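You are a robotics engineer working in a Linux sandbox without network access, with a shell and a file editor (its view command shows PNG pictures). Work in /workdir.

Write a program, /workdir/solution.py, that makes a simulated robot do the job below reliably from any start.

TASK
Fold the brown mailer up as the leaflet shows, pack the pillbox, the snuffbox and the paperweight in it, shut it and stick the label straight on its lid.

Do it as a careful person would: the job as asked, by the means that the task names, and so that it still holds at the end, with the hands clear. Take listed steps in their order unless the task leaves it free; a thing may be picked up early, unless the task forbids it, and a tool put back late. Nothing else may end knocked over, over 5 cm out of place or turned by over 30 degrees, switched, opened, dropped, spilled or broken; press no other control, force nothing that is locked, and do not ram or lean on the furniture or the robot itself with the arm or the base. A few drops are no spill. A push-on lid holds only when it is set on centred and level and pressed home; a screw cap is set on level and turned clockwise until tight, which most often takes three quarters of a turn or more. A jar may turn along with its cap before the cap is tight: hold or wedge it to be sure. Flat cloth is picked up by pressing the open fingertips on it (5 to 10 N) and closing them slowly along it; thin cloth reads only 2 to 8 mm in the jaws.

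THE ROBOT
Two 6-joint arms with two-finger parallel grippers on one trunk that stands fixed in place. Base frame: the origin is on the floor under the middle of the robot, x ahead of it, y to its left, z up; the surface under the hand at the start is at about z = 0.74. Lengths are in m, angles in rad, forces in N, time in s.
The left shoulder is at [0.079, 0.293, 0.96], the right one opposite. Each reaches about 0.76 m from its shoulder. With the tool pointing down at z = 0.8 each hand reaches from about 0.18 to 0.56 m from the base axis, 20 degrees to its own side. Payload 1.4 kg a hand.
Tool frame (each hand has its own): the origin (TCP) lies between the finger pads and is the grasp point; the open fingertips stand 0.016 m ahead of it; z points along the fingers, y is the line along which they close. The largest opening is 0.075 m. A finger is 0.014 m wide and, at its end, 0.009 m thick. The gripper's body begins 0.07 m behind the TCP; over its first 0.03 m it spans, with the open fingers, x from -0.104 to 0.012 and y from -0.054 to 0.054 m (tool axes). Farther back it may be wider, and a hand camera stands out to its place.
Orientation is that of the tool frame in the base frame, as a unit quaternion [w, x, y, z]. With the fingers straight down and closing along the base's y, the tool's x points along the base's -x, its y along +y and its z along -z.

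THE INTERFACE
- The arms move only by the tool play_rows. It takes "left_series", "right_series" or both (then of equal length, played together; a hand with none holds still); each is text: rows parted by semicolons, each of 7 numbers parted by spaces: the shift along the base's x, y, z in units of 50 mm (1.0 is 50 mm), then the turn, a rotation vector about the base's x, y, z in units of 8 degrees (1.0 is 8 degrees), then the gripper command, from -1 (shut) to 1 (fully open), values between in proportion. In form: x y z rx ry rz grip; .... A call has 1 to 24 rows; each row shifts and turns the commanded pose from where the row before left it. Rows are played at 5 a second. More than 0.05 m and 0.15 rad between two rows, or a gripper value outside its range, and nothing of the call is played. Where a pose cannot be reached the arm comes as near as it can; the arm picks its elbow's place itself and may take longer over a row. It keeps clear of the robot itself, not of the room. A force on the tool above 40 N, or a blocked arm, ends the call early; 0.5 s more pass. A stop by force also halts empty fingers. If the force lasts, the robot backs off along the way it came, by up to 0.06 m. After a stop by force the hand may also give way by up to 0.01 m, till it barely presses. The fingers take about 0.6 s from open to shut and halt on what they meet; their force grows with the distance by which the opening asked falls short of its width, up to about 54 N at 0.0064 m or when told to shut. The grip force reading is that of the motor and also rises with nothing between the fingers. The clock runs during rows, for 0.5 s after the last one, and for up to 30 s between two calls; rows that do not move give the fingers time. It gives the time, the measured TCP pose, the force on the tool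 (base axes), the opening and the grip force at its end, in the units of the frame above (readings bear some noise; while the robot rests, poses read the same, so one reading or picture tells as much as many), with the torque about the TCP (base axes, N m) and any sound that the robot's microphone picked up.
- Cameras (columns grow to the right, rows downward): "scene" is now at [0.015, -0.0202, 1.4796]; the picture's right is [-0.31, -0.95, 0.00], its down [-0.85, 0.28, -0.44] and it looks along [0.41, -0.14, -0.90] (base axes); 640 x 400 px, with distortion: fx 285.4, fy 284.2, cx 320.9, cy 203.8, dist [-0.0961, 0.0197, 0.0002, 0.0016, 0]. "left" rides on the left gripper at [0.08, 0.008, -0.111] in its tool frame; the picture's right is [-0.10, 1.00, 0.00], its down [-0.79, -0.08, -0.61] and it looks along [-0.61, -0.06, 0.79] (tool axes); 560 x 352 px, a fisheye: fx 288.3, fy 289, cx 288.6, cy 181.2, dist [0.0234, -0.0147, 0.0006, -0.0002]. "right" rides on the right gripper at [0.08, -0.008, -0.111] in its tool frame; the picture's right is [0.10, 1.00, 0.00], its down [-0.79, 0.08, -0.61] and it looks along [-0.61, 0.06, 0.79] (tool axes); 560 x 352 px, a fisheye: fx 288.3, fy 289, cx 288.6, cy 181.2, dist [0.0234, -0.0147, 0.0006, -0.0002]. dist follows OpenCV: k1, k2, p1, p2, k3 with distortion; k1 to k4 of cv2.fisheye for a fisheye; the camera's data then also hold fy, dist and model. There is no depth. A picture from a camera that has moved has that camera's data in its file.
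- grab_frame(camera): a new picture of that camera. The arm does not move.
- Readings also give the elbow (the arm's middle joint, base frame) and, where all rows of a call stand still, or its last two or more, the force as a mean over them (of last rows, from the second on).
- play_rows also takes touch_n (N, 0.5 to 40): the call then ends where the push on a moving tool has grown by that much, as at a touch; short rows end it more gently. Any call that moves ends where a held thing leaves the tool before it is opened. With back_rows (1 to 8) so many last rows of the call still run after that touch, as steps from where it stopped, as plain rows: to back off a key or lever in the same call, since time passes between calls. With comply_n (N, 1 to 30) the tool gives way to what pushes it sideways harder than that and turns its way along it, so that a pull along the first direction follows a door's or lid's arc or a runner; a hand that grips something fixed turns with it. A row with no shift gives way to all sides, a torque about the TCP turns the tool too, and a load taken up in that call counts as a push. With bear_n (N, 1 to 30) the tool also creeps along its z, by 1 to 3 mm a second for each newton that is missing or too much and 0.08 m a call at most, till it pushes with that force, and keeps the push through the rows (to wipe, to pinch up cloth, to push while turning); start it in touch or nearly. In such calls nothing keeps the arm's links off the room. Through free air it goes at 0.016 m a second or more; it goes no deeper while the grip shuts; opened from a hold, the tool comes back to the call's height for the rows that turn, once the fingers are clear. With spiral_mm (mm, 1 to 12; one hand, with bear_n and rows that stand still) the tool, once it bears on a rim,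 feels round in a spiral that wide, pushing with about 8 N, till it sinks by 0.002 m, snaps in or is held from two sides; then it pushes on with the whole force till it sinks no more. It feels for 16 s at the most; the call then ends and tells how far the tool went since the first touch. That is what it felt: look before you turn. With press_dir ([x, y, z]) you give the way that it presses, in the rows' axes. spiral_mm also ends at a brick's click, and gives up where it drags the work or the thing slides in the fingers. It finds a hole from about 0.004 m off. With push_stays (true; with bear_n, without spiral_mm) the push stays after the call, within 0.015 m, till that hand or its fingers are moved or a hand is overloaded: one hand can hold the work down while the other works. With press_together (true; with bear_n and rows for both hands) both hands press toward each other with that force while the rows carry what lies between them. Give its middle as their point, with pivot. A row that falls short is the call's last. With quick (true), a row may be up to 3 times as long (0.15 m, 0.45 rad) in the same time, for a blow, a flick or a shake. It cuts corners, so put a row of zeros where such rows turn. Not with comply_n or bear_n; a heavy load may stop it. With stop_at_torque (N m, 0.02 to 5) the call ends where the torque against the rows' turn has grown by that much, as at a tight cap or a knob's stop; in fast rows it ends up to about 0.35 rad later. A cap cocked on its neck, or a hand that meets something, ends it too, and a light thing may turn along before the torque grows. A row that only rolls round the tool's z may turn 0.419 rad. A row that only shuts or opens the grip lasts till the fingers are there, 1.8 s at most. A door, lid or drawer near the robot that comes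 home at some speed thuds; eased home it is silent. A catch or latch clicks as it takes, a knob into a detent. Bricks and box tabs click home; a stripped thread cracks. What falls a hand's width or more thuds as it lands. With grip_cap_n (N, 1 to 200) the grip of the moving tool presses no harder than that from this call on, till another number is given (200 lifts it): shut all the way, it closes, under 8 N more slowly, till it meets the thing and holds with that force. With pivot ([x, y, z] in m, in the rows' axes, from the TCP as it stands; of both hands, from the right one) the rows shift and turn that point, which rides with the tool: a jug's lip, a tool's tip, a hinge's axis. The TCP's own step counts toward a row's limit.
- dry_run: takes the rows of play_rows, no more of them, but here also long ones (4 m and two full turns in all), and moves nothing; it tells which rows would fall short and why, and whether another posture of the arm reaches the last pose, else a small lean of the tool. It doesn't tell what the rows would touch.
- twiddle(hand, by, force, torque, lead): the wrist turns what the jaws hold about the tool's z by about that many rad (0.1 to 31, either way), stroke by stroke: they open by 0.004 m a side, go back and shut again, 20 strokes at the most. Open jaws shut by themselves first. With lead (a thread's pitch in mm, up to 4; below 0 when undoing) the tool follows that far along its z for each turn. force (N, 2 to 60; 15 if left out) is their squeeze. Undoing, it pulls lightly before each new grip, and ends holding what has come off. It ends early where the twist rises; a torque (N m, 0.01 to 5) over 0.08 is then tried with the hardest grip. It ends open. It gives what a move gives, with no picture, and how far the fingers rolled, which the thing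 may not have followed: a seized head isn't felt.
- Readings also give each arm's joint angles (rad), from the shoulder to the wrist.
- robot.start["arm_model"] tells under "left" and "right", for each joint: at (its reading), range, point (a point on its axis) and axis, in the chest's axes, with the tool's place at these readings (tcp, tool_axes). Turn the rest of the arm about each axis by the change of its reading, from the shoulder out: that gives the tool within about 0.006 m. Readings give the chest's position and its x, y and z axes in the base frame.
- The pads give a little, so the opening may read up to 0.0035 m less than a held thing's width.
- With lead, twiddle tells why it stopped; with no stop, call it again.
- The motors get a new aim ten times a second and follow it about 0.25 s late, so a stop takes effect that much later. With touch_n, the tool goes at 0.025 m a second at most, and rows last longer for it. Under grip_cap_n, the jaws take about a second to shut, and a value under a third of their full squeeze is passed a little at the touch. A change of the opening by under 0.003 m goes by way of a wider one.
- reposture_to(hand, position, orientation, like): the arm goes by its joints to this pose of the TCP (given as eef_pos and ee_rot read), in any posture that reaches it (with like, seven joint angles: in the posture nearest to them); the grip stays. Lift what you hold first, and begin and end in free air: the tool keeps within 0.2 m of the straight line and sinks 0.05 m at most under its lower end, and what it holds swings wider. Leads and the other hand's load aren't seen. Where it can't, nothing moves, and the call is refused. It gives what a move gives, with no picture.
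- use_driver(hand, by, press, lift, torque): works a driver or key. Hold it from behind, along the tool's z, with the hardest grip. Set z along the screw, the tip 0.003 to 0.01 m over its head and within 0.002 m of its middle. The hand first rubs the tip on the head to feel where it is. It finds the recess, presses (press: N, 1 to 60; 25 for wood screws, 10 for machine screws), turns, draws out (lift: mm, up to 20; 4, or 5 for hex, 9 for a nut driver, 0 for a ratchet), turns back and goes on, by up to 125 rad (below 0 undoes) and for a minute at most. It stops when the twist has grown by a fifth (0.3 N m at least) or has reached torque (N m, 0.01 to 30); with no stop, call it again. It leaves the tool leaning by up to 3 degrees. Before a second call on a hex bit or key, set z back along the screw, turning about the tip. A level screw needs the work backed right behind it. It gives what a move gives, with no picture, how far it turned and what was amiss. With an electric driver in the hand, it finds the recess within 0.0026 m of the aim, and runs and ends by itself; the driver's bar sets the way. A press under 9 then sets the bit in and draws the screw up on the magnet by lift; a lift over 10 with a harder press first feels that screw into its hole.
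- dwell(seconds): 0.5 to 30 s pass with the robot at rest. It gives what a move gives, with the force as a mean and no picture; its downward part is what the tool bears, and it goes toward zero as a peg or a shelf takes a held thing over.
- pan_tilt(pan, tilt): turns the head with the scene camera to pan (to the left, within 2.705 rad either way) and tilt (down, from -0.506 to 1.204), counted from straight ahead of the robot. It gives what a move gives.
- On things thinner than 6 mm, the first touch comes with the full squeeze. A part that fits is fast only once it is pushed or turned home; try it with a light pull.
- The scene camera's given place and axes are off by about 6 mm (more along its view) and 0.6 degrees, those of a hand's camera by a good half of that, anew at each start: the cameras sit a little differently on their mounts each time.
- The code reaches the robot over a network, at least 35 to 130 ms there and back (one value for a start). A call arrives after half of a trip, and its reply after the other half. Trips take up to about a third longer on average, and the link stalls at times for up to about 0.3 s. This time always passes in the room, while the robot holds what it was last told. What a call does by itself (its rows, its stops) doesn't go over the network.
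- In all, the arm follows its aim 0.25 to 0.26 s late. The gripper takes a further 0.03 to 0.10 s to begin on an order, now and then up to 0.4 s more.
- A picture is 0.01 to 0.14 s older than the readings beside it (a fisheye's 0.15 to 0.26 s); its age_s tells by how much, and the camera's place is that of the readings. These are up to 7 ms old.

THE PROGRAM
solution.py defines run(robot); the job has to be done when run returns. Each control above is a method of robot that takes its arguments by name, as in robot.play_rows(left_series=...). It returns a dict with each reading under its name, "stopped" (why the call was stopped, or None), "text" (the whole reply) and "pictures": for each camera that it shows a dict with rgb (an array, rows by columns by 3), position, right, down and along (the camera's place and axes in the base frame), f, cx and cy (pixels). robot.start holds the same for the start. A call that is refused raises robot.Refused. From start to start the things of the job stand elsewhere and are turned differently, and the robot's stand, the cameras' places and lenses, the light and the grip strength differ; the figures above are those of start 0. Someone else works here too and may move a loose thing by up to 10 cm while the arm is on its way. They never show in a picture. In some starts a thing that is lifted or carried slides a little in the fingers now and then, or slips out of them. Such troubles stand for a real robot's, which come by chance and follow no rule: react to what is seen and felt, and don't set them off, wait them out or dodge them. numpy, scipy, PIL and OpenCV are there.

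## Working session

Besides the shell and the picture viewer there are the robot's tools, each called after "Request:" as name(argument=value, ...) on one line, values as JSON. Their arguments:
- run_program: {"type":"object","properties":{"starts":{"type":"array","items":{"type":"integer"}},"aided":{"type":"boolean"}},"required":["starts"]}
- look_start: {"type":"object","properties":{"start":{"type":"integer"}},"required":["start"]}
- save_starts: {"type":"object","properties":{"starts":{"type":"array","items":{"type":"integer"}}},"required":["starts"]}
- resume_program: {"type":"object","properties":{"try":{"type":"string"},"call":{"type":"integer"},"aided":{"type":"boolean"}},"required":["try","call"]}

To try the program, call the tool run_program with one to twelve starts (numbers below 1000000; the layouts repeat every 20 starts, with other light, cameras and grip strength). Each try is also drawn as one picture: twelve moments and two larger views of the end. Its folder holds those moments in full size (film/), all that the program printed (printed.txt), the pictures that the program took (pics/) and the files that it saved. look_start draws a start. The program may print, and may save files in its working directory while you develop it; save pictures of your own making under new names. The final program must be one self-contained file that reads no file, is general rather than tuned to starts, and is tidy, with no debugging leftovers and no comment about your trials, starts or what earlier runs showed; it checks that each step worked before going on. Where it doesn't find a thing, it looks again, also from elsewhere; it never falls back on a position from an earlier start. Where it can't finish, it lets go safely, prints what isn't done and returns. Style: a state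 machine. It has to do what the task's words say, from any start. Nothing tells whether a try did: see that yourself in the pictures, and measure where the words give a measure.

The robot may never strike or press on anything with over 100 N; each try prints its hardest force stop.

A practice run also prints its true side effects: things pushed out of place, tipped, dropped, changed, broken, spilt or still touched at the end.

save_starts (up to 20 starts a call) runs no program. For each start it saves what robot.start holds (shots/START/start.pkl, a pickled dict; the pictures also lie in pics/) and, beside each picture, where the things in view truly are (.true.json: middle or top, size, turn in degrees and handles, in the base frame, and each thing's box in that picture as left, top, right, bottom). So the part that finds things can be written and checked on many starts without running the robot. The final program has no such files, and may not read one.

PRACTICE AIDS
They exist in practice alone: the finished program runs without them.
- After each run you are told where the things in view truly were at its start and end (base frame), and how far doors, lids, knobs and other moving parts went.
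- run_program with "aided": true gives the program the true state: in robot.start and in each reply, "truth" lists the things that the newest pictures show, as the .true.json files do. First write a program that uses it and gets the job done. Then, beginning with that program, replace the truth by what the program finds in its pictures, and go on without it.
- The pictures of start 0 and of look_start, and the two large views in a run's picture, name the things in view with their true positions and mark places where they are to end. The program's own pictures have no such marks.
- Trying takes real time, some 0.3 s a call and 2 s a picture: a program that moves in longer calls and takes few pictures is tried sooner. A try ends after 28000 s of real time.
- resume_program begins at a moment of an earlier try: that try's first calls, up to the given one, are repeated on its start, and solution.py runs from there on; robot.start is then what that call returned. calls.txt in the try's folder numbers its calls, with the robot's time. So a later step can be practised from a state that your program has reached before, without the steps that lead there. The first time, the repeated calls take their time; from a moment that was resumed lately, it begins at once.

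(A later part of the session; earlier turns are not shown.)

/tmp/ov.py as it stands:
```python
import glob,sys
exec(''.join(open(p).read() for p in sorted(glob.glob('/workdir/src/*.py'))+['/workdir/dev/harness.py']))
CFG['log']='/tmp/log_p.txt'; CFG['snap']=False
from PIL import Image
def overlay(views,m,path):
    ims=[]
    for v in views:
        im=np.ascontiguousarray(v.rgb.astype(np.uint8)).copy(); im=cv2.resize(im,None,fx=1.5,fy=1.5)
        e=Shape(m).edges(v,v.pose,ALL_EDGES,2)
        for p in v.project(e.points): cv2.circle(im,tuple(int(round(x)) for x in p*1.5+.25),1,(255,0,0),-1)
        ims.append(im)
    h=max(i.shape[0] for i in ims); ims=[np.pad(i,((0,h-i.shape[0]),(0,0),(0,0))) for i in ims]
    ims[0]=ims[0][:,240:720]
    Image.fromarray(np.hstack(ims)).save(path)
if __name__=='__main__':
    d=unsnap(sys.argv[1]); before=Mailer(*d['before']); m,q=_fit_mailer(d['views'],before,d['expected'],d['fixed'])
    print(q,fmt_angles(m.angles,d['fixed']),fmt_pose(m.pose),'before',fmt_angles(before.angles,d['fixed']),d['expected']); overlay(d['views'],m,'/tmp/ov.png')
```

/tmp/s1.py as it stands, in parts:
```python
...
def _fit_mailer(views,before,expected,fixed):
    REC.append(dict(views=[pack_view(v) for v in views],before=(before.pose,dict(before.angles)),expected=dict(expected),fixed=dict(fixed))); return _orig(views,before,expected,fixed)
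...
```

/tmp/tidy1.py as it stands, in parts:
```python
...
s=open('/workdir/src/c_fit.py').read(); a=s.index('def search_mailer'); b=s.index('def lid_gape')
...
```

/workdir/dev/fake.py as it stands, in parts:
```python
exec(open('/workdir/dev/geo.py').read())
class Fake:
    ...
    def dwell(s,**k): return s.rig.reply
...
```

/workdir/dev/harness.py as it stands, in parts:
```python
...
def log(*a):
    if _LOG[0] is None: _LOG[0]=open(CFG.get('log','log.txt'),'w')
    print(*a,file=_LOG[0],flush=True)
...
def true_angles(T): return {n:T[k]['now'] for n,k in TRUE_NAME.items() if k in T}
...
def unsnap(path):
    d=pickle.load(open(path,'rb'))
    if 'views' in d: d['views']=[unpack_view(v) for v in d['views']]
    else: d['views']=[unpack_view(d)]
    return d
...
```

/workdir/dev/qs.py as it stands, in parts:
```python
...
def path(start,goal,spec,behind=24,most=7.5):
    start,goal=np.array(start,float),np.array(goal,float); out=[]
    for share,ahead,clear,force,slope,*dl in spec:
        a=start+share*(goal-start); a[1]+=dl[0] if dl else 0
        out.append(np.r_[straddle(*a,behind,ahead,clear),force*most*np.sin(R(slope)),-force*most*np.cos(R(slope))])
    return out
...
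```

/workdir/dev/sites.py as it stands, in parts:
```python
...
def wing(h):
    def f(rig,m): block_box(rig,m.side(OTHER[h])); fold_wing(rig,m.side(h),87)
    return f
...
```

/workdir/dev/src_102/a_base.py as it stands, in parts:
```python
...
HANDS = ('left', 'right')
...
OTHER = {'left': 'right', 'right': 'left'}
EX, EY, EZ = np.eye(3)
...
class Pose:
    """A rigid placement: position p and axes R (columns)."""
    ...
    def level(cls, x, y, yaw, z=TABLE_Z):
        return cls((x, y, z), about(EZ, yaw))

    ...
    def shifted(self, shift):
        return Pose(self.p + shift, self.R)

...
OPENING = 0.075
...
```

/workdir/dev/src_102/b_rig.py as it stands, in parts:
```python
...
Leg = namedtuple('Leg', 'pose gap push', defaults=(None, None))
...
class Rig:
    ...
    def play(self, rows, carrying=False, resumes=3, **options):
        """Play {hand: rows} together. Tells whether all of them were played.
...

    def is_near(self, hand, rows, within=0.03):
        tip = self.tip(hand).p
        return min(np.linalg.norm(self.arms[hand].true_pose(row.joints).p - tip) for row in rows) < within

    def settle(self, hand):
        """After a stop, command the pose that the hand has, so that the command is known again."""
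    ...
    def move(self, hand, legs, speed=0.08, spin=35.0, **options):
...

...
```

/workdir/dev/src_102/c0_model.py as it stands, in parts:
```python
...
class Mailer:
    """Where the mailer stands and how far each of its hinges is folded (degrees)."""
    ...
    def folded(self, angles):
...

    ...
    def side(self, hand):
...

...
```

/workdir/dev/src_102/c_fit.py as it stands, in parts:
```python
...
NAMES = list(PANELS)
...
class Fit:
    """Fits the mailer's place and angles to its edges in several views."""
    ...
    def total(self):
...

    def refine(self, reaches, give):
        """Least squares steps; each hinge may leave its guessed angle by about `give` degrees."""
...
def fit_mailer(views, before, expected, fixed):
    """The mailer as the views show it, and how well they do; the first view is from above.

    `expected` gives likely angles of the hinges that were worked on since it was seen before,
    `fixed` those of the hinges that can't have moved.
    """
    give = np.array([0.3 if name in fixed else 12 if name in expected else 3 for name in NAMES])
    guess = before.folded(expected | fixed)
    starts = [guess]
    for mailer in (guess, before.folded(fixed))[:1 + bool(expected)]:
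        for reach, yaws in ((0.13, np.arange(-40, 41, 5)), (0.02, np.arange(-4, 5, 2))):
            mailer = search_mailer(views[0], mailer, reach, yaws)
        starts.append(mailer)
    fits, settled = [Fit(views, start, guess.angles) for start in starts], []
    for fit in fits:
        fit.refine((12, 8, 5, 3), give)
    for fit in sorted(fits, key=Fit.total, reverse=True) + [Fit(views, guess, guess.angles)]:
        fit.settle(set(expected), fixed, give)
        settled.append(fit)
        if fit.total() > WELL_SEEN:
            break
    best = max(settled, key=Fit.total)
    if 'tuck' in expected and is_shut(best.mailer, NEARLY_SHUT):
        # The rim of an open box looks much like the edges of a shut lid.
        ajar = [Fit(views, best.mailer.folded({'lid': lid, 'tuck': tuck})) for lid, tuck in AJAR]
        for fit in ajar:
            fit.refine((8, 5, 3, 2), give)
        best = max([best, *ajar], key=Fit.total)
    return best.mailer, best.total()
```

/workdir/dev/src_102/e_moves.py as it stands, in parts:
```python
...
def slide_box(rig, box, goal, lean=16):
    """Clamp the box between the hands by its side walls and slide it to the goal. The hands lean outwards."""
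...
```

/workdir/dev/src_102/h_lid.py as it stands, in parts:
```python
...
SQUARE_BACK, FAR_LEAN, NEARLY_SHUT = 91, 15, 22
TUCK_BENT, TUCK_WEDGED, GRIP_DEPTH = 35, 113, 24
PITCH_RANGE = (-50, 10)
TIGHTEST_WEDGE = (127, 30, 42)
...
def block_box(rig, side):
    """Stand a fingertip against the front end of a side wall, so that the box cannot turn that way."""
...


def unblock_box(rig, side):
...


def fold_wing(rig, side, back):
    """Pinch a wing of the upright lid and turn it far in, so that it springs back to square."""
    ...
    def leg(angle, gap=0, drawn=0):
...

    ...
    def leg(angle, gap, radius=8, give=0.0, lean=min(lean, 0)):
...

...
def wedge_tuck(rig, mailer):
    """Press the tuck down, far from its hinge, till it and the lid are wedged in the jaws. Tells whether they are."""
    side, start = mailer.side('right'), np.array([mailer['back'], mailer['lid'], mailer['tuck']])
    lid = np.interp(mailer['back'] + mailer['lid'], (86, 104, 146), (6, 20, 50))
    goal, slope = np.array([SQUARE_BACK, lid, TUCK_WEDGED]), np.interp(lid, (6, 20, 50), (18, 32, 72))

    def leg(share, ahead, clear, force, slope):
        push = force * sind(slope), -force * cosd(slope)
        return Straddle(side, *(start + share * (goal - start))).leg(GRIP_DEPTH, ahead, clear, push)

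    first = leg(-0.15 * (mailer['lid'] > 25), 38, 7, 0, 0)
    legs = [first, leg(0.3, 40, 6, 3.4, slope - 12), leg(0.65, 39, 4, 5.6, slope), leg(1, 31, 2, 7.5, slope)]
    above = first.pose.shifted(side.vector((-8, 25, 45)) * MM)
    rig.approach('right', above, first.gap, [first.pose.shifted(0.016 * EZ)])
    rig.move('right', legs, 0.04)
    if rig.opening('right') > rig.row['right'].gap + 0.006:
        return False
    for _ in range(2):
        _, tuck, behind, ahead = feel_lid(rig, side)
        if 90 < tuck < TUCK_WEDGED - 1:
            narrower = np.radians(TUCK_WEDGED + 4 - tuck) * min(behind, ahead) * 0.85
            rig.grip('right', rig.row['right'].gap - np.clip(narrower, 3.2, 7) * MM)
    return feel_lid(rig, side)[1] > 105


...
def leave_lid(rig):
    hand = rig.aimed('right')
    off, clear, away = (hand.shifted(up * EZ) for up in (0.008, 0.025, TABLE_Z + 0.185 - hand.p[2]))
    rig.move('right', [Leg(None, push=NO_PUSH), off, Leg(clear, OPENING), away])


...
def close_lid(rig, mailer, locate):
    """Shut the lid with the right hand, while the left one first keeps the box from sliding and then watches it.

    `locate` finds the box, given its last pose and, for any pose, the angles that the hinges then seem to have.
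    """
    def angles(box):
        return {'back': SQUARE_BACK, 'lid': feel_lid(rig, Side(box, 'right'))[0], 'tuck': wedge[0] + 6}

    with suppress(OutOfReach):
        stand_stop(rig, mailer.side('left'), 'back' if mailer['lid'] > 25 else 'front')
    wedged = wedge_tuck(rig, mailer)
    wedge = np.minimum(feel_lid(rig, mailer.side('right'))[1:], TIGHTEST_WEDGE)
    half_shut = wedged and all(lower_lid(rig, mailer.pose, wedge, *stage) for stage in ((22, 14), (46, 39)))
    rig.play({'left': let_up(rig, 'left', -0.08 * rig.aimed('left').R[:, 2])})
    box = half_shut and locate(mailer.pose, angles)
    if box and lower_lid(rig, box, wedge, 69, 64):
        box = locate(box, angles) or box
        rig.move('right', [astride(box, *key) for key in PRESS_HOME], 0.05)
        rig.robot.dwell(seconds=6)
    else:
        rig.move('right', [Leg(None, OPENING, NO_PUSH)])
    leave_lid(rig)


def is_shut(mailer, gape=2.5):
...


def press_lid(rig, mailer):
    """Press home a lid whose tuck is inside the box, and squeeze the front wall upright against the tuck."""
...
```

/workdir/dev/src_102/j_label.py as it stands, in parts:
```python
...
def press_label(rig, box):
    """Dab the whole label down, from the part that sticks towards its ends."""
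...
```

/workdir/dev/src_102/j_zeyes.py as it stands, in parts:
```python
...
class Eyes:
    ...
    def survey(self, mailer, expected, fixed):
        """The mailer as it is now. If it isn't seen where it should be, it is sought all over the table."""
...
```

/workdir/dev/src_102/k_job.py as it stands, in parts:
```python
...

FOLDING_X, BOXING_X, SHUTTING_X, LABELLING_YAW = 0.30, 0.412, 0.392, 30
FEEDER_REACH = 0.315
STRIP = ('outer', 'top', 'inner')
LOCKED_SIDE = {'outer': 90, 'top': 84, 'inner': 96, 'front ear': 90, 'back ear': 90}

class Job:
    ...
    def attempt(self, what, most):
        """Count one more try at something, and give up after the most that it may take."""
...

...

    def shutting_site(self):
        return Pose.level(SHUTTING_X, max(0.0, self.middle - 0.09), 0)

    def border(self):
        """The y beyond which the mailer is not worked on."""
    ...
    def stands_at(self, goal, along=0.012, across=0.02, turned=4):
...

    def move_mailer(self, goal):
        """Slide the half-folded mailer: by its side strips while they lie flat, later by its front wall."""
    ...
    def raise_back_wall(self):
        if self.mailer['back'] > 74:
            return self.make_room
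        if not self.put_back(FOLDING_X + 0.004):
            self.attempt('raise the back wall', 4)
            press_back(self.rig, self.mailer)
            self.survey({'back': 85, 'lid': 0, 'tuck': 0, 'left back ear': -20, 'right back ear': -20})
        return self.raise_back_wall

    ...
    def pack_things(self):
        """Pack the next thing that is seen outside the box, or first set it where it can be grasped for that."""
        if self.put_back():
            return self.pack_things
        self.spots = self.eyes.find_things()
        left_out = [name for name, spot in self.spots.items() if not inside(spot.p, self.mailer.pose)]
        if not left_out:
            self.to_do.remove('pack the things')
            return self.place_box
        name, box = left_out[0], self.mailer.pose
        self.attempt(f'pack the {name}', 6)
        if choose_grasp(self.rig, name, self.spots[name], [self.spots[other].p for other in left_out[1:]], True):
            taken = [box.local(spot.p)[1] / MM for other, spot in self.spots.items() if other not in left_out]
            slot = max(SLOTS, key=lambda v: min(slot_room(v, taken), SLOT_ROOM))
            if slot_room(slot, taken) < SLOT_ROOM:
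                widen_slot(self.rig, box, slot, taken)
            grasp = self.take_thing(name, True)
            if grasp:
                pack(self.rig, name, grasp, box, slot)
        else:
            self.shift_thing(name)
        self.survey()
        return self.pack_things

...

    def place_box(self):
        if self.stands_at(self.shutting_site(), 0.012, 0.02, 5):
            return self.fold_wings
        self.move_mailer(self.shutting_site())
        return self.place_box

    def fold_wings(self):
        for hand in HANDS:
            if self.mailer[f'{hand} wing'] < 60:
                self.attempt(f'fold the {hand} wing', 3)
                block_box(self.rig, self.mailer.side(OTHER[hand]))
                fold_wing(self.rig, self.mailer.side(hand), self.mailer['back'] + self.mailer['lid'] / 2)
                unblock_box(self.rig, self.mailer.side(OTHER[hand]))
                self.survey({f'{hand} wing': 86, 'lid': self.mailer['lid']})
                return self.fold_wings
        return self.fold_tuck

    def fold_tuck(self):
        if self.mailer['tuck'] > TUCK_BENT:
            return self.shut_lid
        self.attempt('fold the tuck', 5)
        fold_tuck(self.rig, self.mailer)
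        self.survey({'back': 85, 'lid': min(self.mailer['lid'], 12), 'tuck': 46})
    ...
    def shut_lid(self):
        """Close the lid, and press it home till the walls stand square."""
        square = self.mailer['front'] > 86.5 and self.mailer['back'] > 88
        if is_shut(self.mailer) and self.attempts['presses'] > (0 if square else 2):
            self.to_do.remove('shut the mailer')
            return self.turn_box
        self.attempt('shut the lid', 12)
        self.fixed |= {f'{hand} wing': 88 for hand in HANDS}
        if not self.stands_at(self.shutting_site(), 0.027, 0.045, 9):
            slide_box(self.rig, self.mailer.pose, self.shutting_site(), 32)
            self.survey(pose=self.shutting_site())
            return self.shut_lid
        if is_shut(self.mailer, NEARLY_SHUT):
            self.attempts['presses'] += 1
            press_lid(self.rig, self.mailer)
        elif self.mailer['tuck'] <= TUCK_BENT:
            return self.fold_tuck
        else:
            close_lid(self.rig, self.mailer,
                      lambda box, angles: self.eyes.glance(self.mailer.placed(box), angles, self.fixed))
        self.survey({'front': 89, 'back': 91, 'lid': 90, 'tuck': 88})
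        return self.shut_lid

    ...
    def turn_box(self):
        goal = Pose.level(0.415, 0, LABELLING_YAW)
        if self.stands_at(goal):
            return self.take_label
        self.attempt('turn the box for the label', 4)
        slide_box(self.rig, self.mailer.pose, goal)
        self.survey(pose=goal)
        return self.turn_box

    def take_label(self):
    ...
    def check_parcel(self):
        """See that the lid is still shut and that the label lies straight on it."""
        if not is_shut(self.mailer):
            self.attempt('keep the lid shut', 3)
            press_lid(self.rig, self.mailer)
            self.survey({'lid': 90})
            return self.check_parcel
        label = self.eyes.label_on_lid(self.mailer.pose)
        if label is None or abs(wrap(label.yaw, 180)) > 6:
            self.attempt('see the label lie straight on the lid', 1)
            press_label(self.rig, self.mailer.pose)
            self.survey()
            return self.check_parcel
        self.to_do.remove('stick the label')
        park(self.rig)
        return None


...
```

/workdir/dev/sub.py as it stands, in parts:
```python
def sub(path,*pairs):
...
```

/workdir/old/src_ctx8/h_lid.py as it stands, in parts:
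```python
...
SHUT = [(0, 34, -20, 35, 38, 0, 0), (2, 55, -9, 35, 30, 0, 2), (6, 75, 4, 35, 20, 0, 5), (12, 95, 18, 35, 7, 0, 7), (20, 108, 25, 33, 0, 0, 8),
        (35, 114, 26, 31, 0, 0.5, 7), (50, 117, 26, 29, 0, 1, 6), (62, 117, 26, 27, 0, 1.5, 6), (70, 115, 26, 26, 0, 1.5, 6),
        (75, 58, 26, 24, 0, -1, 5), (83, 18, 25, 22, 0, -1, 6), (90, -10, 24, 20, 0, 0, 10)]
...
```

View /tmp/ov.png

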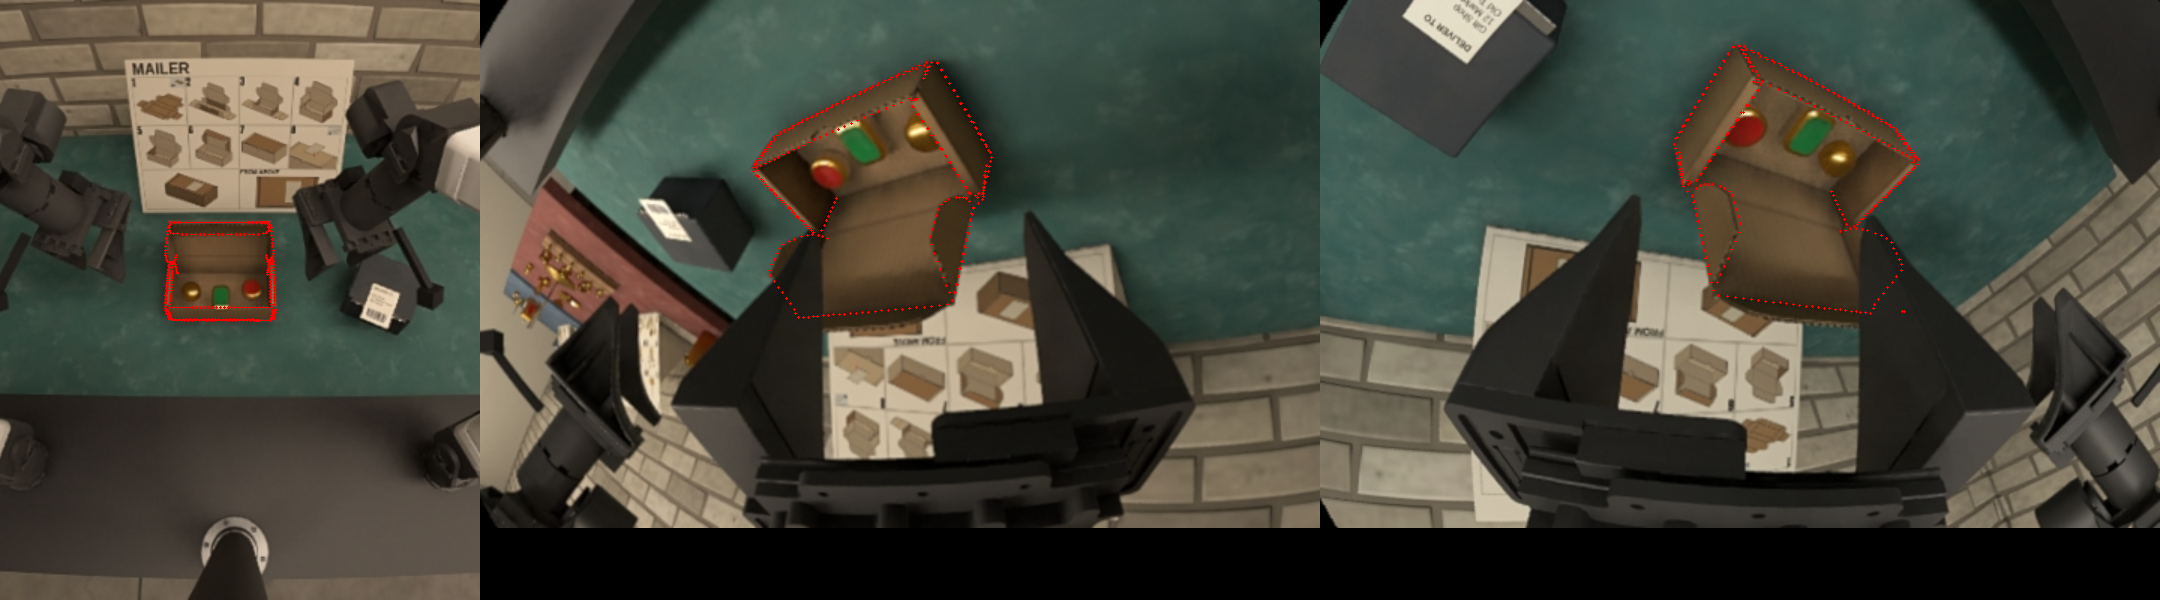

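```bash
cd /workdir; cat > /tmp/tk.py <<'EOF'
import sys
exec(open('/tmp/ov.py').read().split("if __name__")[0])
import re
runs=sorted(glob.glob('runs/10[12]_*')+glob.glob('runs/09[56]_*'))[int(sys.argv[1])::2]
for r in runs:
    L=open(r+'/log.txt').read().split('\n'); 
    k=next((i for i,l in enumerate(L) if l.startswith('== fold_tuck')),None)
    if k is None: continue
    c=int(re.search(r'from call (\d+)',L[k]).group(1)); f=next((s for s in sorted(glob.glob(r+'/snap_*survey.pkl')) if int(s.split('_')[-2])>c),None)
    if not f: continue
    d=unsnap(f); before=Mailer(*d['before']); ex={'back':85,'lid':min(before['lid'],12),'tuck':46}
    m,q=_fit_mailer(d['views'],before,ex,d['fixed']); t=true_angles(d['truth'])
    give=np.array([0.3 if n in d['fixed'] else 12 if n in ex else 3 for n in NAMES])
    out='%s true %d %d %d | %d %d %d q%d'%(r[5:],t['back'],t['lid'],t['tuck'],m['back'],m['lid'],m['tuck'],q)
    for e in (ex,ex|{'lid':0}):
        fit=Fit(d['views'],m.folded(e)); fit.refine((5,3,3,2),give); a=fit.mailer
        out+=' | %d %d %d q%d'%(a['back'],a['lid'],a['tuck'],fit.total())
    print(out,flush=True)
EOF
(python3 /tmp/tk.py 0 > /tmp/tk0.txt &  python3 /tmp/tk.py 1 > /tmp/tk1.txt; wait); sort /tmp/tk0.txt /tmp/tk1.txt
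```

```text
095_start140 true 87 1 44 | 86 3 44 q348 | 86 1 45 q345 | 86 2 45 q347
095_start141 true 84 1 46 | 83 3 45 q329 | 84 2 45 q328 | 84 2 46 q329
095_start142 true 87 1 44 | 86 3 43 q343 | 86 2 44 q343 | 86 2 33 q292
095_start143 true 84 1 46 | 82 3 46 q339 | 83 3 46 q340 | 83 2 46 q340
095_start145 true 82 8 43 | 81 10 42 q364 | 81 10 42 q363 | 82 8 35 q320
095_start148 true 83 3 44 | 83 4 45 q351 | 83 4 45 q351 | 83 4 45 q351
095_start149 true 85 1 45 | 84 4 44 q309 | 84 3 44 q309 | 84 3 44 q309
095_start151 true 86 1 44 | 85 3 44 q362 | 85 3 45 q360 | 85 3 45 q360
095_start152 true 84 2 45 | 83 5 43 q317 | 83 5 43 q317 | 83 5 44 q317
095_start153 true 85 2 45 | 83 5 43 q330 | 84 4 44 q329 | 84 3 44 q328
095_start158 true 85 1 45 | 84 3 45 q357 | 84 2 45 q358 | 84 3 45 q358
095_start159 true 82 4 45 | 81 6 44 q346 | 81 6 44 q347 | 82 5 45 q344
096_start160 true 84 2 45 | 83 4 44 q329 | 84 3 45 q340 | 84 3 45 q340
096_start162 true 83 1 46 | 82 1 48 q324 | 82 2 47 q325 | 82 1 48 q324
096_start164 true 83 4 44 | 81 7 43 q345 | 81 7 43 q334 | 82 6 44 q346
096_start166 true 85 1 45 | 84 3 45 q338 | 84 3 45 q339 | 84 3 45 q339
096_start167 true 82 10 41 | 82 11 40 q329 | 82 11 40 q328 | 83 10 42 q328
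096_start169 true 86 1 44 | 85 2 44 q349 | 86 1 45 q350 | 86 1 45 q350
096_start170 true 83 1 46 | 82 3 46 q329 | 82 2 46 q329 | 82 2 46 q329
096_start172 true 83 1 46 | 82 3 45 q326 | 82 3 45 q326 | 82 3 45 q325
096_start174 true 84 1 46 | 83 3 45 q346 | 83 2 46 q335 | 83 2 46 q347
096_start176 true 85 3 44 | 83 5 44 q342 | 84 5 44 q342 | 84 5 44 q342
096_start177 true 84 1 46 | 83 3 46 q336 | 83 2 46 q323 | 83 2 46 q323
096_start178 true 85 1 45 | 83 4 44 q327 | 84 3 45 q327 | 84 3 45 q327
101_start1007 true 85 3 44 | 83 5 43 q339 | 84 4 44 q338 | 84 4 44 q339
101_start1019 true 86 1 45 | 84 3 44 q344 | 84 3 45 q343 | 85 3 45 q343
101_start182 true 84 1 46 | 82 4 45 q328 | 82 3 45 q328 | 82 3 45 q328
101_start185 true 84 1 45 | 83 3 45 q338 | 83 3 45 q338 | 83 3 45 q337
101_start186 true 83 8 43 | 81 10 42 q335 | 82 9 43 q334 | 83 7 35 q292
101_start189 true 86 0 -1 | 85 2 -2 q303 | 86 1 45 q254 | 86 1 45 q254
101_start190 true 91 37 -10 | 111 0 27 q216 | 84 0 37 q63 | 84 0 37 q63
101_start194 true 84 1 46 | 83 2 46 q319 | 83 2 46 q319 | 83 2 46 q319
101_start196 true 84 1 45 | 83 3 45 q327 | 83 3 45 q327 | 84 3 45 q327
101_start197 true 85 1 45 | 84 3 45 q333 | 84 3 45 q333 | 84 3 45 q332
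101_start198 true 84 1 46 | 82 3 46 q322 | 83 3 46 q319 | 83 3 46 q323
102_start129 true 83 1 46 | 81 3 45 q317 | 82 3 46 q316 | 82 2 46 q317
102_start141 true 84 1 46 | 82 3 46 q328 | 83 3 46 q329 | 83 2 46 q316
102_start149 true 87 1 44 | 86 2 44 q329 | 86 2 44 q327 | 86 1 33 q281
102_start169 true 84 1 46 | 83 3 45 q318 | 83 2 46 q327 | 83 2 46 q320
102_start172 true 83 1 46 | 82 3 45 q328 | 82 2 46 q326 | 82 2 45 q327
102_start189 true 84 1 45 | 84 2 45 q324 | 84 2 45 q324 | 84 2 45 q323
102_start190 true 91 34 -8 | 90 36 -6 q311 | 84 0 47 q-7 | 84 0 47 q-8
102_start196 true 85 0 -5 | 84 3 -8 q311 | 85 2 44 q271 | 85 2 47 q262
102_start197 true 84 0 -1 | 83 3 -3 q309 | 83 3 44 q271 | 83 2 43 q271
102_start206 true 85 1 45 | 85 1 46 q341 | 85 1 46 q340 | 85 1 46 q341
102_start214 true 84 1 46 | 81 6 57 q323 | 82 5 43 q317 | 82 4 44 q316
```

```bash
cd /workdir; sed -n 135,161p src/g_sides.py; grep -n "grip_cap" src/*.py | cut -c1-160; sed -n 55,103p src/g_sides.py; cat src/j_label.py | sed -n 55,112p
```

```text
        if not rig.clicked:
            rig.move(side.hand, [leg(lean, 10, twist)])
    gap = 22 if rig.clicked else 70
    rig.grip(side.hand, 0, grip_cap_n=22)
    rig.move(side.hand, [leg(-3, 4)])
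    rig.grip(side.hand, 0.016)
    rig.move(side.hand, [leg(0, gap=gap, z=30)], grip_cap_n=200)
    rig.move(side.hand, [side.leg((SIDE_U - 25, EAR_V, 100), (0, -33, 0))], 0.1)


def nudge_walls(rig, mailer, hand):
    """Push the front wall and pull the back wall upright, where the friction in their creases keeps them.

    A lid that is bent forwards is pulled less far, so that it stays clear of the hands.
    """
    side, att, upright = mailer.side(hand), (0, -20, 15), np.interp(mailer['lid'], (3, 6, 9, 15), (98, 95.5, 97.5, 101))
    front = np.array([-WALL_U - CARD / 2 - side.reach(att, EX), 60, 46])
    rig.approach(side.hand, side.pose(front + (-25, 10, 45), att), 0, [side.leg(front - 20 * EX, att)])
    stroke(rig, side.hand, [side.leg(front + 2 * EX, att, 3 * EX)], 0.03)
    stroke(rig, side.hand, [side.leg(front - 12 * EX, att)], 0.02)
    hook, wing = (-10, -15, 42), Flap((WALL_U, 116, CARD / 2), EX, 108)
    behind, out = wing.point(mailer['back'], behind=22), 42 * EY
    way_round = [side.pose(point, hook) for point in ((0, 165, 125), behind + out, behind)]
    rig.move(side.hand, [side.pose(front + (-25, 30, 45), att)] + way_round, 0.15)
    stroke(rig, side.hand, [side.leg(wing.point(upright, behind=7), hook, -0.7 * EX)], 0.05)
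    stroke(rig, side.hand, [side.leg(wing.point(84, behind=12), hook)], 0.025)
    rig.move(side.hand, [side.pose(wing.point(84, behind=12) + out, hook), side.pose((3, 220, 90), (0, -20, 20))], 0.15)
src/d_calib.py:22:            rig.grip(hand, min(rig.opening(hand) + 0.012, OPENING), grip_cap_n=200)
src/g_sides.py:138:    rig.grip(side.hand, 0, grip_cap_n=22)
src/g_sides.py:141:    rig.move(side.hand, [leg(0, gap=gap, z=30)], grip_cap_n=200)

def crease_side(rig, side):
    """Lift a flat side strip by its cut edge, so that it keeps a kink and its edge stays off the table."""
    att, down = (0, -23, 0), -1.2 * EZ
    foot = SIDE_FLAP.point(0) * (1, 1, 0) + side.reach(att, -EY) * EY + (side.reach(att, -EZ) - 0.3) * EZ
    rig.play({side.hand: rig.swing(side.hand, side.pose(foot + (0, 15, 60), att), 0)})
    legs = [side.leg(foot + (0, 7, 10), att), side.leg(foot + 3 * EY, att, down),
            side.leg(foot - 2 * EY, att, down - 3 * EY)]
    stroke(rig, side.hand, legs + [side.leg(foot - EY, att, down + (rub, -4.5, 0)) for rub in (3, -3, 0)], 0.04)
    offset = side.local(rig.tip(side.hand).p) - SIDE_FLAP.point(0)
    legs = [side.leg(SIDE_FLAP.point(angle, SIDE_FLAP.radius - short) + offset, (0, -23, lean),
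                     SIDE_FLAP.push(angle, 1.6 * min(1, angle / 20), bite)) for angle, short, bite, lean in CREASE]
    stroke(rig, side.hand, legs)
    rig.robot.dwell(seconds=1.5)
    stroke(rig, side.hand, [legs[3]._replace(push=NO_PUSH), side.pose(SIDE_FLAP.point(12) + 16 * EY, att)], 0.08)


def strip_point(outer, bend, reach=TIP_V - INNER_V, behind=0.0):
    """A point by a side wall's inner panel, `reach` from its hinge, with the wall folded by these angles."""
    strip = Flap((SIDE_U, OUTER_V, CARD / 2), EY, TOP_V - OUTER_V)
    hinge = strip.point(outer) + (INNER_V - TOP_V) * strip.radial(outer + min(0.8 * bend, 92))
    return hinge + reach * strip.radial(outer + bend) - behind * strip.radial(outer + bend + 90)


def raise_side(rig, side, edge, lower):
    """Carry a side strip's kinked edge up on a fingertip till the wall nearly stands, and let it spring back.

    The fingertip meets the edge `lower` mm farther down than usual.
    """
    _, out, up = edge - SIDE_FLAP.hinge
    start = np.clip(np.degrees(np.arctan2(up, out)) - 5, RAISE[0][0], 40)
    keys = [[np.interp(start, next(zip(*RAISE)), part) for part in zip(*RAISE)]]
    keys += [key for key in RAISE if key[0] > start + 3]
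    att, first = (0, -20, keys[0][3]), SIDE_FLAP.point(start, SIDE_FLAP.radius - keys[0][1])
    foot = first + (side.reach(att, -EY) - 1.5) * EY - 9 * EZ
    foot[2] = max(foot[2] - lower, 3)
    rig.approach(side.hand, side.pose(foot + (0, 22, 35), att), 0, [side.pose(foot + (0, 12, 2), att)], 0.06)
    foot += (rig.aimed(side.hand).p - rig.tip(side.hand).p)[2] / MM * EZ
    stroke(rig, side.hand, [side.leg(foot + 8 * EY, att), side.leg(foot, att, -3.5 * EY)], 0.06)
    offset = side.local(rig.tip(side.hand).p) - first
    legs = [side.leg(SIDE_FLAP.point(angle, SIDE_FLAP.radius - short) + offset * (1, 1, 1 - angle / 130),
                     (0, -20 - max(0, angle - 46) / 5, lean),
                     SIDE_FLAP.push(angle, 1.6 * min(1, (angle - start + 2) / 14), bite))
            for angle, short, bite, lean in keys]
    stroke(rig, side.hand, legs)
    rig.robot.dwell(seconds=2)
    way_back = [leg._replace(push=NO_PUSH) for leg in legs[-2:-7:-1]]
    stroke(rig, side.hand, way_back + [way_back[-1].pose.shifted(side.vector((0, 8, -5)) * MM)], 0.1)

    arm, ranked = rig.arms['right'], []
    for roll in (-90, 90):
        for slant in range(-30, 31, 15):
            laying = Hold(roll, slant, LAY_PITCH)
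            laid = min(arm.room(label_pose(label_place(box), laying, *key)) for key in (LAY[-1], (-25, 14), OVER_LID))
            for pitch in (55, 45, 35, 25, 15):
                hold = laying._replace(pitch=pitch)
                poses = [leg.pose for leg in scoop(label, hold)[1:3]] + [label_pose(label, hold, 25, 90)]
                room = min(laid, 0.016, *map(arm.room, poses))
                if room > -0.002:
                    awkward = 0.00008 * abs(slant) + 0.0005 * (LAY_PITCH - pitch) + 0.002 * (roll > 0)
                    ranked.append((room - awkward, hold))
    for _, hold in sorted(ranked, reverse=True):
        if rig.in_reach('right', approach_label(rig, scoop(label, hold))):
            return hold
    raise Failure('could not reach the label')


def take_label(rig, label, hold):
    """Pinch the label's free end and peel it off the feeder."""
    legs = scoop(label, hold)
    rig.play({'right': approach_label(rig, legs)})
    rig.move('right', legs[3:], 0.008)
    rig.grip('right', 0)
    rig.move('right', [label_pose(label, hold, *key) for key in ((17, 27), (25, 55), (25, 90))], 0.04)


def label_spot(along):
    """A point on the middle line of the label's place, in the left side's terms."""
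    return LABEL_PLACE + (along - LABEL_LENGTH / 2, 0, 1)


def lay_label(rig, box, hold, slip):
    """Set the label's far end on the lid, lay the rest down, pin it with the other hand and draw the jaws off it."""
    place, left, att = label_place(box) * slip.inverse(), Side(box, 'left'), (86, 27, 31)

    def leg(along, up, gap=0):
        return Leg(label_pose(place, hold, along, up), gap * MM)

    rig.move('right', [leg(*key) for key in LAY], 0.03)
    hold_down(rig, left, label_spot(66), att, 8, above=(0, 0, 50))
    hop = [left.leg(label_spot(64) + 9 * EZ, att), left.leg(label_spot(47) + 10 * EZ, att)]
    rig.move('left', hop + [left.leg(label_spot(47), att, -10 * EZ)], 0.05)
    rig.move('right', [leg(12.5, 11.5, 8)], 0.01)
    rig.grip('right', 0.008)
    rig.move('right', [leg(-12, 11.5, 8)], 0.02)
    rig.move('right', [leg(-25, 14, 8), leg(-25, 50, 8)], 0.04)
    rig.play({'left': let_up(rig, 'left', 0.04 * EZ)})


def press_label(rig, box):
    """Dab the whole label down, from the part that sticks towards its ends."""
    left, att, legs = Side(box, 'left'), tilted(20, 12), []
    for gap, stops in ((3, (42, 30, 18, 6, 56, 69)), (29, (69, 56, 43, 30, 18, 6))):
        for along in stops:
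            over = left.leg(label_spot(along) + 9 * EZ, att, gap=gap)
            legs += [over, left.leg(label_spot(along), att, -8 * EZ), over]
    rig.approach('left', legs[0].pose.shifted(0.04 * EZ), legs[0].gap, legs + [legs[-1].pose.shifted(0.06 * EZ)], 0.04)
```

```bash
cd /workdir; python3 - <<'EOF'
import sys,re,glob
sys.path.insert(0,'/workdir/dev')
from sub import sub
for p in glob.glob('src/*.py'):
    s=open(p).read(); t=re.sub(r'rig\.robot\.dwell\(seconds=([\w.]+)\)',r'rig.wait(\1)',s)
    if s!=t: open(p,'w').write(t)
sub('src/b_rig.py',
('''    def is_near(self, hand, rows, within=0.03):''','''    def wait(self, seconds):
        """Hold still. A push that the robot stops meanwhile is taken up again more gently."""
        for _ in range(3):
            self.reply = self.robot.dwell(seconds=seconds)
            self.clicked |= 'click' in self.reply['text']
            if not self.reply['stopped']:
                return
            rows = {hand: [row._replace(push=0.85 * row.push)] for hand, row in self.row.items()}
            on_course = all(self.is_near(hand, rows[hand]) for hand in HANDS)
            for hand in HANDS:
                self.settle(hand)
            if not (on_course and self.play(rows)):
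                return

    def is_near(self, hand, rows, within=0.03):'''))
sub('src/c_fit.py',
('''    if 'tuck' in expected and is_shut(best.mailer, NEARLY_SHUT):
        # The rim of an open box looks much like the edges of a shut lid.
''','''    if expected.get('tuck'):
        # A bent tuck is seen edge-on, so it is easily misjudged.
        likely = Fit(views, best.mailer.folded(expected))
        likely.refine((5, 3, 3, 2), give)
        best = likely if likely.total() > best.total() - 12 else best
    if expected.get('tuck') and is_shut(best.mailer, NEARLY_SHUT):
        # The rim of an open box looks much like the edges of a shut lid.
'''))
sub('src/h_lid.py',
('''TUCK_BENT, TUCK_WEDGED, GRIP_DEPTH = 35, 113, 24
''','''TUCK_BENT, TUCK_WEDGED, GRIP_DEPTH, WEDGE_GRIP = 35, 113, 24, 20
'''),
('''leg(0.3, 40, 6, 3.4, slope - 12), leg(0.65, 39, 4, 5.6, slope), leg(1, 31, 2, 7.5, slope)]''',
 '''leg(0.3, 39, 5, 3.4, slope - 12), leg(0.65, 38, 3, 5.6, slope), leg(1, 31, 2, 7.5, slope)]'''),
('''    rig.move('right', legs, 0.04)
    if rig.opening''','''    rig.move('right', legs, 0.04, grip_cap_n=WEDGE_GRIP)
    if rig.opening'''),
('''off, Leg(clear, OPENING), away])''','''off, Leg(clear, OPENING), away], grip_cap_n=200)'''),
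("""'back' if mailer['lid'] > 25 else 'front')""","""'back' if mailer['back'] + mailer['lid'] > 96 else 'front')"""))
sub('src/k_job.py',
('''LOCKED_SIDE = {''','''SHUT = {'front': 89, 'back': 91, 'lid': 90, 'tuck': 88}
LOCKED_SIDE = {'''),
('''    def shutting_site(self):
        return Pose.level(SHUTTING_X, max(0.0, self.middle - 0.09), 0)

''',''),
('''FOLDING_X, BOXING_X, SHUTTING_X, LABELLING_YAW = 0.30, 0.412, 0.392, 30
''','''FOLDING_X, BOXING_X = 0.30, 0.412
SHUTTING_SITE, LABELLING_SITE = Pose.level(0.392, 0, 0), Pose.level(0.415, 0, 30)
'''),
('''        if self.mailer['back'] > 74:
''','''        if self.mailer['back'] > (83 if self.attempts['raise the back wall'] < 3 else 74):
'''),
('''            return self.place_box
        name, box''','''            return self.fold_wings
        name, box'''),
('''    def place_box(self):
        if self.stands_at(self.shutting_site(), 0.012, 0.02, 5):
            return self.fold_wings
        self.move_mailer(self.shutting_site())
        return self.place_box

    def fold_wings(self):
        for hand in HANDS:
            if self.mailer[f'{hand} wing'] < 60:
                self.attempt(f'fold the {hand} wing', 3)
                block_box(self.rig, self.mailer.side(OTHER[hand]))
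                fold_wing(self.rig, self.mailer.side(hand), self.mailer['back'] + self.mailer['lid'] / 2)
                unblock_box(self.rig, self.mailer.side(OTHER[hand]))
                self.survey({f'{hand} wing': 86, 'lid': self.mailer['lid']})
                return self.fold_wings
        return self.fold_tuck
''','''    def fold_wings(self):
        """Fold the next wing. For the left one, the right hand needs room between the box and the feeder."""
        hand = next((hand for hand in ('left', 'right') if self.mailer[f'{hand} wing'] < 60), None)
        if hand is None:
            return self.fold_tuck
        site = SHUTTING_SITE.shifted(max(0.0, self.middle - 0.09) * (hand == 'left') * EY)
        if not self.stands_at(site, 0.014, 0.02, 6):
            self.move_mailer(site)
            return self.fold_wings
        self.attempt(f'fold the {hand} wing', 3)
        block_box(self.rig, self.mailer.side(OTHER[hand]))
        fold_wing(self.rig, self.mailer.side(hand), self.mailer['back'] + self.mailer['lid'] / 2)
        unblock_box(self.rig, self.mailer.side(OTHER[hand]))
        self.survey({f'{hand} wing': 86, 'lid': self.mailer['lid']})
        return self.fold_wings
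'''),
('''        if not self.stands_at(self.shutting_site(), 0.027, 0.045, 9):
            slide_box(self.rig, self.mailer.pose, self.shutting_site(), 32)
            self.survey(pose=self.shutting_site())
''','''        if not self.stands_at(SHUTTING_SITE, 0.027, 0.035, 9):
            slide_box(self.rig, self.mailer.pose, SHUTTING_SITE, 32)
            self.survey(pose=SHUTTING_SITE)
'''),
('''        else:
            close_lid(self.rig, self.mailer,''','''        else:
            self.attempts['presses'] = 0
            close_lid(self.rig, self.mailer,'''),
('''        self.survey({'front': 89, 'back': 91, 'lid': 90, 'tuck': 88})
''','''        self.survey(SHUT)
'''),
('''        goal = Pose.level(0.415, 0, LABELLING_YAW)
        if self.stands_at(goal):
            return self.take_label
        self.attempt('turn the box for the label', 4)
        slide_box(self.rig, self.mailer.pose, goal)
        self.survey(pose=goal)
        return self.turn_box
''','''        if self.stands_at(LABELLING_SITE):
            return self.check_parcel if self.hold else self.take_label
        self.attempt('turn the box for the label', 6)
        slide_box(self.rig, self.mailer.pose, LABELLING_SITE)
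        self.survey(SHUT, LABELLING_SITE)
        return self.turn_box if is_shut(self.mailer) else self.reshut_lid

    def reshut_lid(self):
        """Go back to the shutting, as the lid has come up again."""
        self.attempt('keep the lid shut', 3)
        self.to_do.insert(0, 'shut the mailer')
        return self.shut_lid
'''),
('''        press_label(rig, box)
        self.survey()
        return self.check_parcel
''','''        press_label(rig, box)
        self.survey(SHUT)
        return self.check_parcel
'''),
('''        if not is_shut(self.mailer):
            self.attempt('keep the lid shut', 3)
            press_lid(self.rig, self.mailer)
            self.survey({'lid': 90})
            return self.check_parcel
''','''        if not is_shut(self.mailer, NEARLY_SHUT):
            return self.reshut_lid
        if not is_shut(self.mailer, 2.5 if self.attempts['keep the lid shut'] else 0.5):
            self.attempt('keep the lid shut', 3)
            press_lid(self.rig, self.mailer)
            self.survey(SHUT)
            return self.check_parcel
'''),
('''            press_label(self.rig, self.mailer.pose)
            self.survey()
''','''            press_label(self.rig, self.mailer.pose)
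            self.survey(SHUT)
'''))
EOF
grep -n "dwell\|def play_rows" -A3 dev/fake.py | head -30; for r in runs/10[12]_*; do echo $(basename $r) $(grep -B1 "== place_box\|== fold_wings" $r/log.txt | grep SEEN | sed -E 's/.*(\([-0-9. ]+\)) err.*/\1/' | tr '\n' ' '); done
```

```text
7:    def play_rows(s,**k):
8-        if s.verbose:
9-            for a,b in k.items(): print(a); print(np.array([[float(x) for x in r.split()] for r in b.split(';')])*[50,50,50,8,8,8,1])
10-        r=dict(s.rig.reply); r['stopped']=None; r['text']='click'
--
15:    def dwell(s,**k): return s.rig.reply
16-    def pan_tilt(s,**k): return s.rig.reply
17-def fake(path):
18-    f=Fake(); rig,kw=restore(f,path); f.rig=rig; return rig,kw,f
101_start1007 (394.9 2.0 0.3) (393.2 4.5 2.5) (392.2 1.5 0.6)
101_start1019 (394.6 -2.0 -0.8) (393.9 0.4 0.4) (394.1 -2.1 -0.8)
101_start181
101_start182 (395.4 -2.8 -0.2) (394.6 -2.1 2.1) (394.1 -5.4 0.0)
101_start185 (393.6 -2.1 -0.6) (394.8 -0.5 0.5) (396.0 -2.6 -0.6)
101_start186 (391.0 1.6 0.6) (388.7 3.8 3.5) (389.6 1.4 2.5)
101_start189 (394.3 44.2 0.7) (395.2 47.7 1.7) (396.2 44.8 0.5)
101_start190 (397.1 -3.8 0.1) (396.6 -0.7 1.3) (397.6 -2.7 0.3)
101_start194 (392.6 46.8 0.2) (395.3 48.2 0.8) (399.9 45.5 0.3)
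101_start196 (396.6 -0.6 0.1) (398.4 0.4 2.0) (400.3 -2.2 1.4)
101_start197 (394.8 1.8 0.2) (397.5 3.1 0.9) (401.7 -0.1 1.1)
101_start198 (396.7 -3.5 -0.6) (398.3 -2.9 1.6) (402.6 -4.2 0.8)
102_start129 (392.6 46.7 -0.0) (393.6 48.8 1.7) (400.2 46.4 0.4)
102_start141 (391.4 47.5 0.5) (389.9 49.4 2.8) (394.6 46.3 2.7)
102_start149 (388.0 48.7 0.5) (384.7 51.3 3.8) (386.6 48.5 3.7)
102_start169 (390.6 32.5 0.5) (390.1 34.5 2.1) (399.1 31.9 -0.4)
102_start172 (393.1 38.4 0.8) (396.2 41.1 1.9) (400.7 39.3 1.3)
102_start181
102_start189 (391.9 43.4 0.7) (394.3 46.0 3.4) (395.6 41.7 3.6)
102_start190 (396.7 -1.8 -0.7) (396.2 0.7 0.8) (395.4 -2.0 -1.2)
102_start196 (395.9 -1.1 -0.2) (397.3 -0.9 1.9) (399.5 -4.0 1.5)
102_start197 (391.3 1.7 0.3) (393.1 2.8 1.5) (396.8 0.3 1.3)
102_start206 (391.7 -1.1 0.3) (392.8 0.4 1.2) (392.1 -1.8 -1.0)
102_start214 (391.6 40.0 0.0) (393.7 41.2 0.9) (396.3 38.8 0.7)
```

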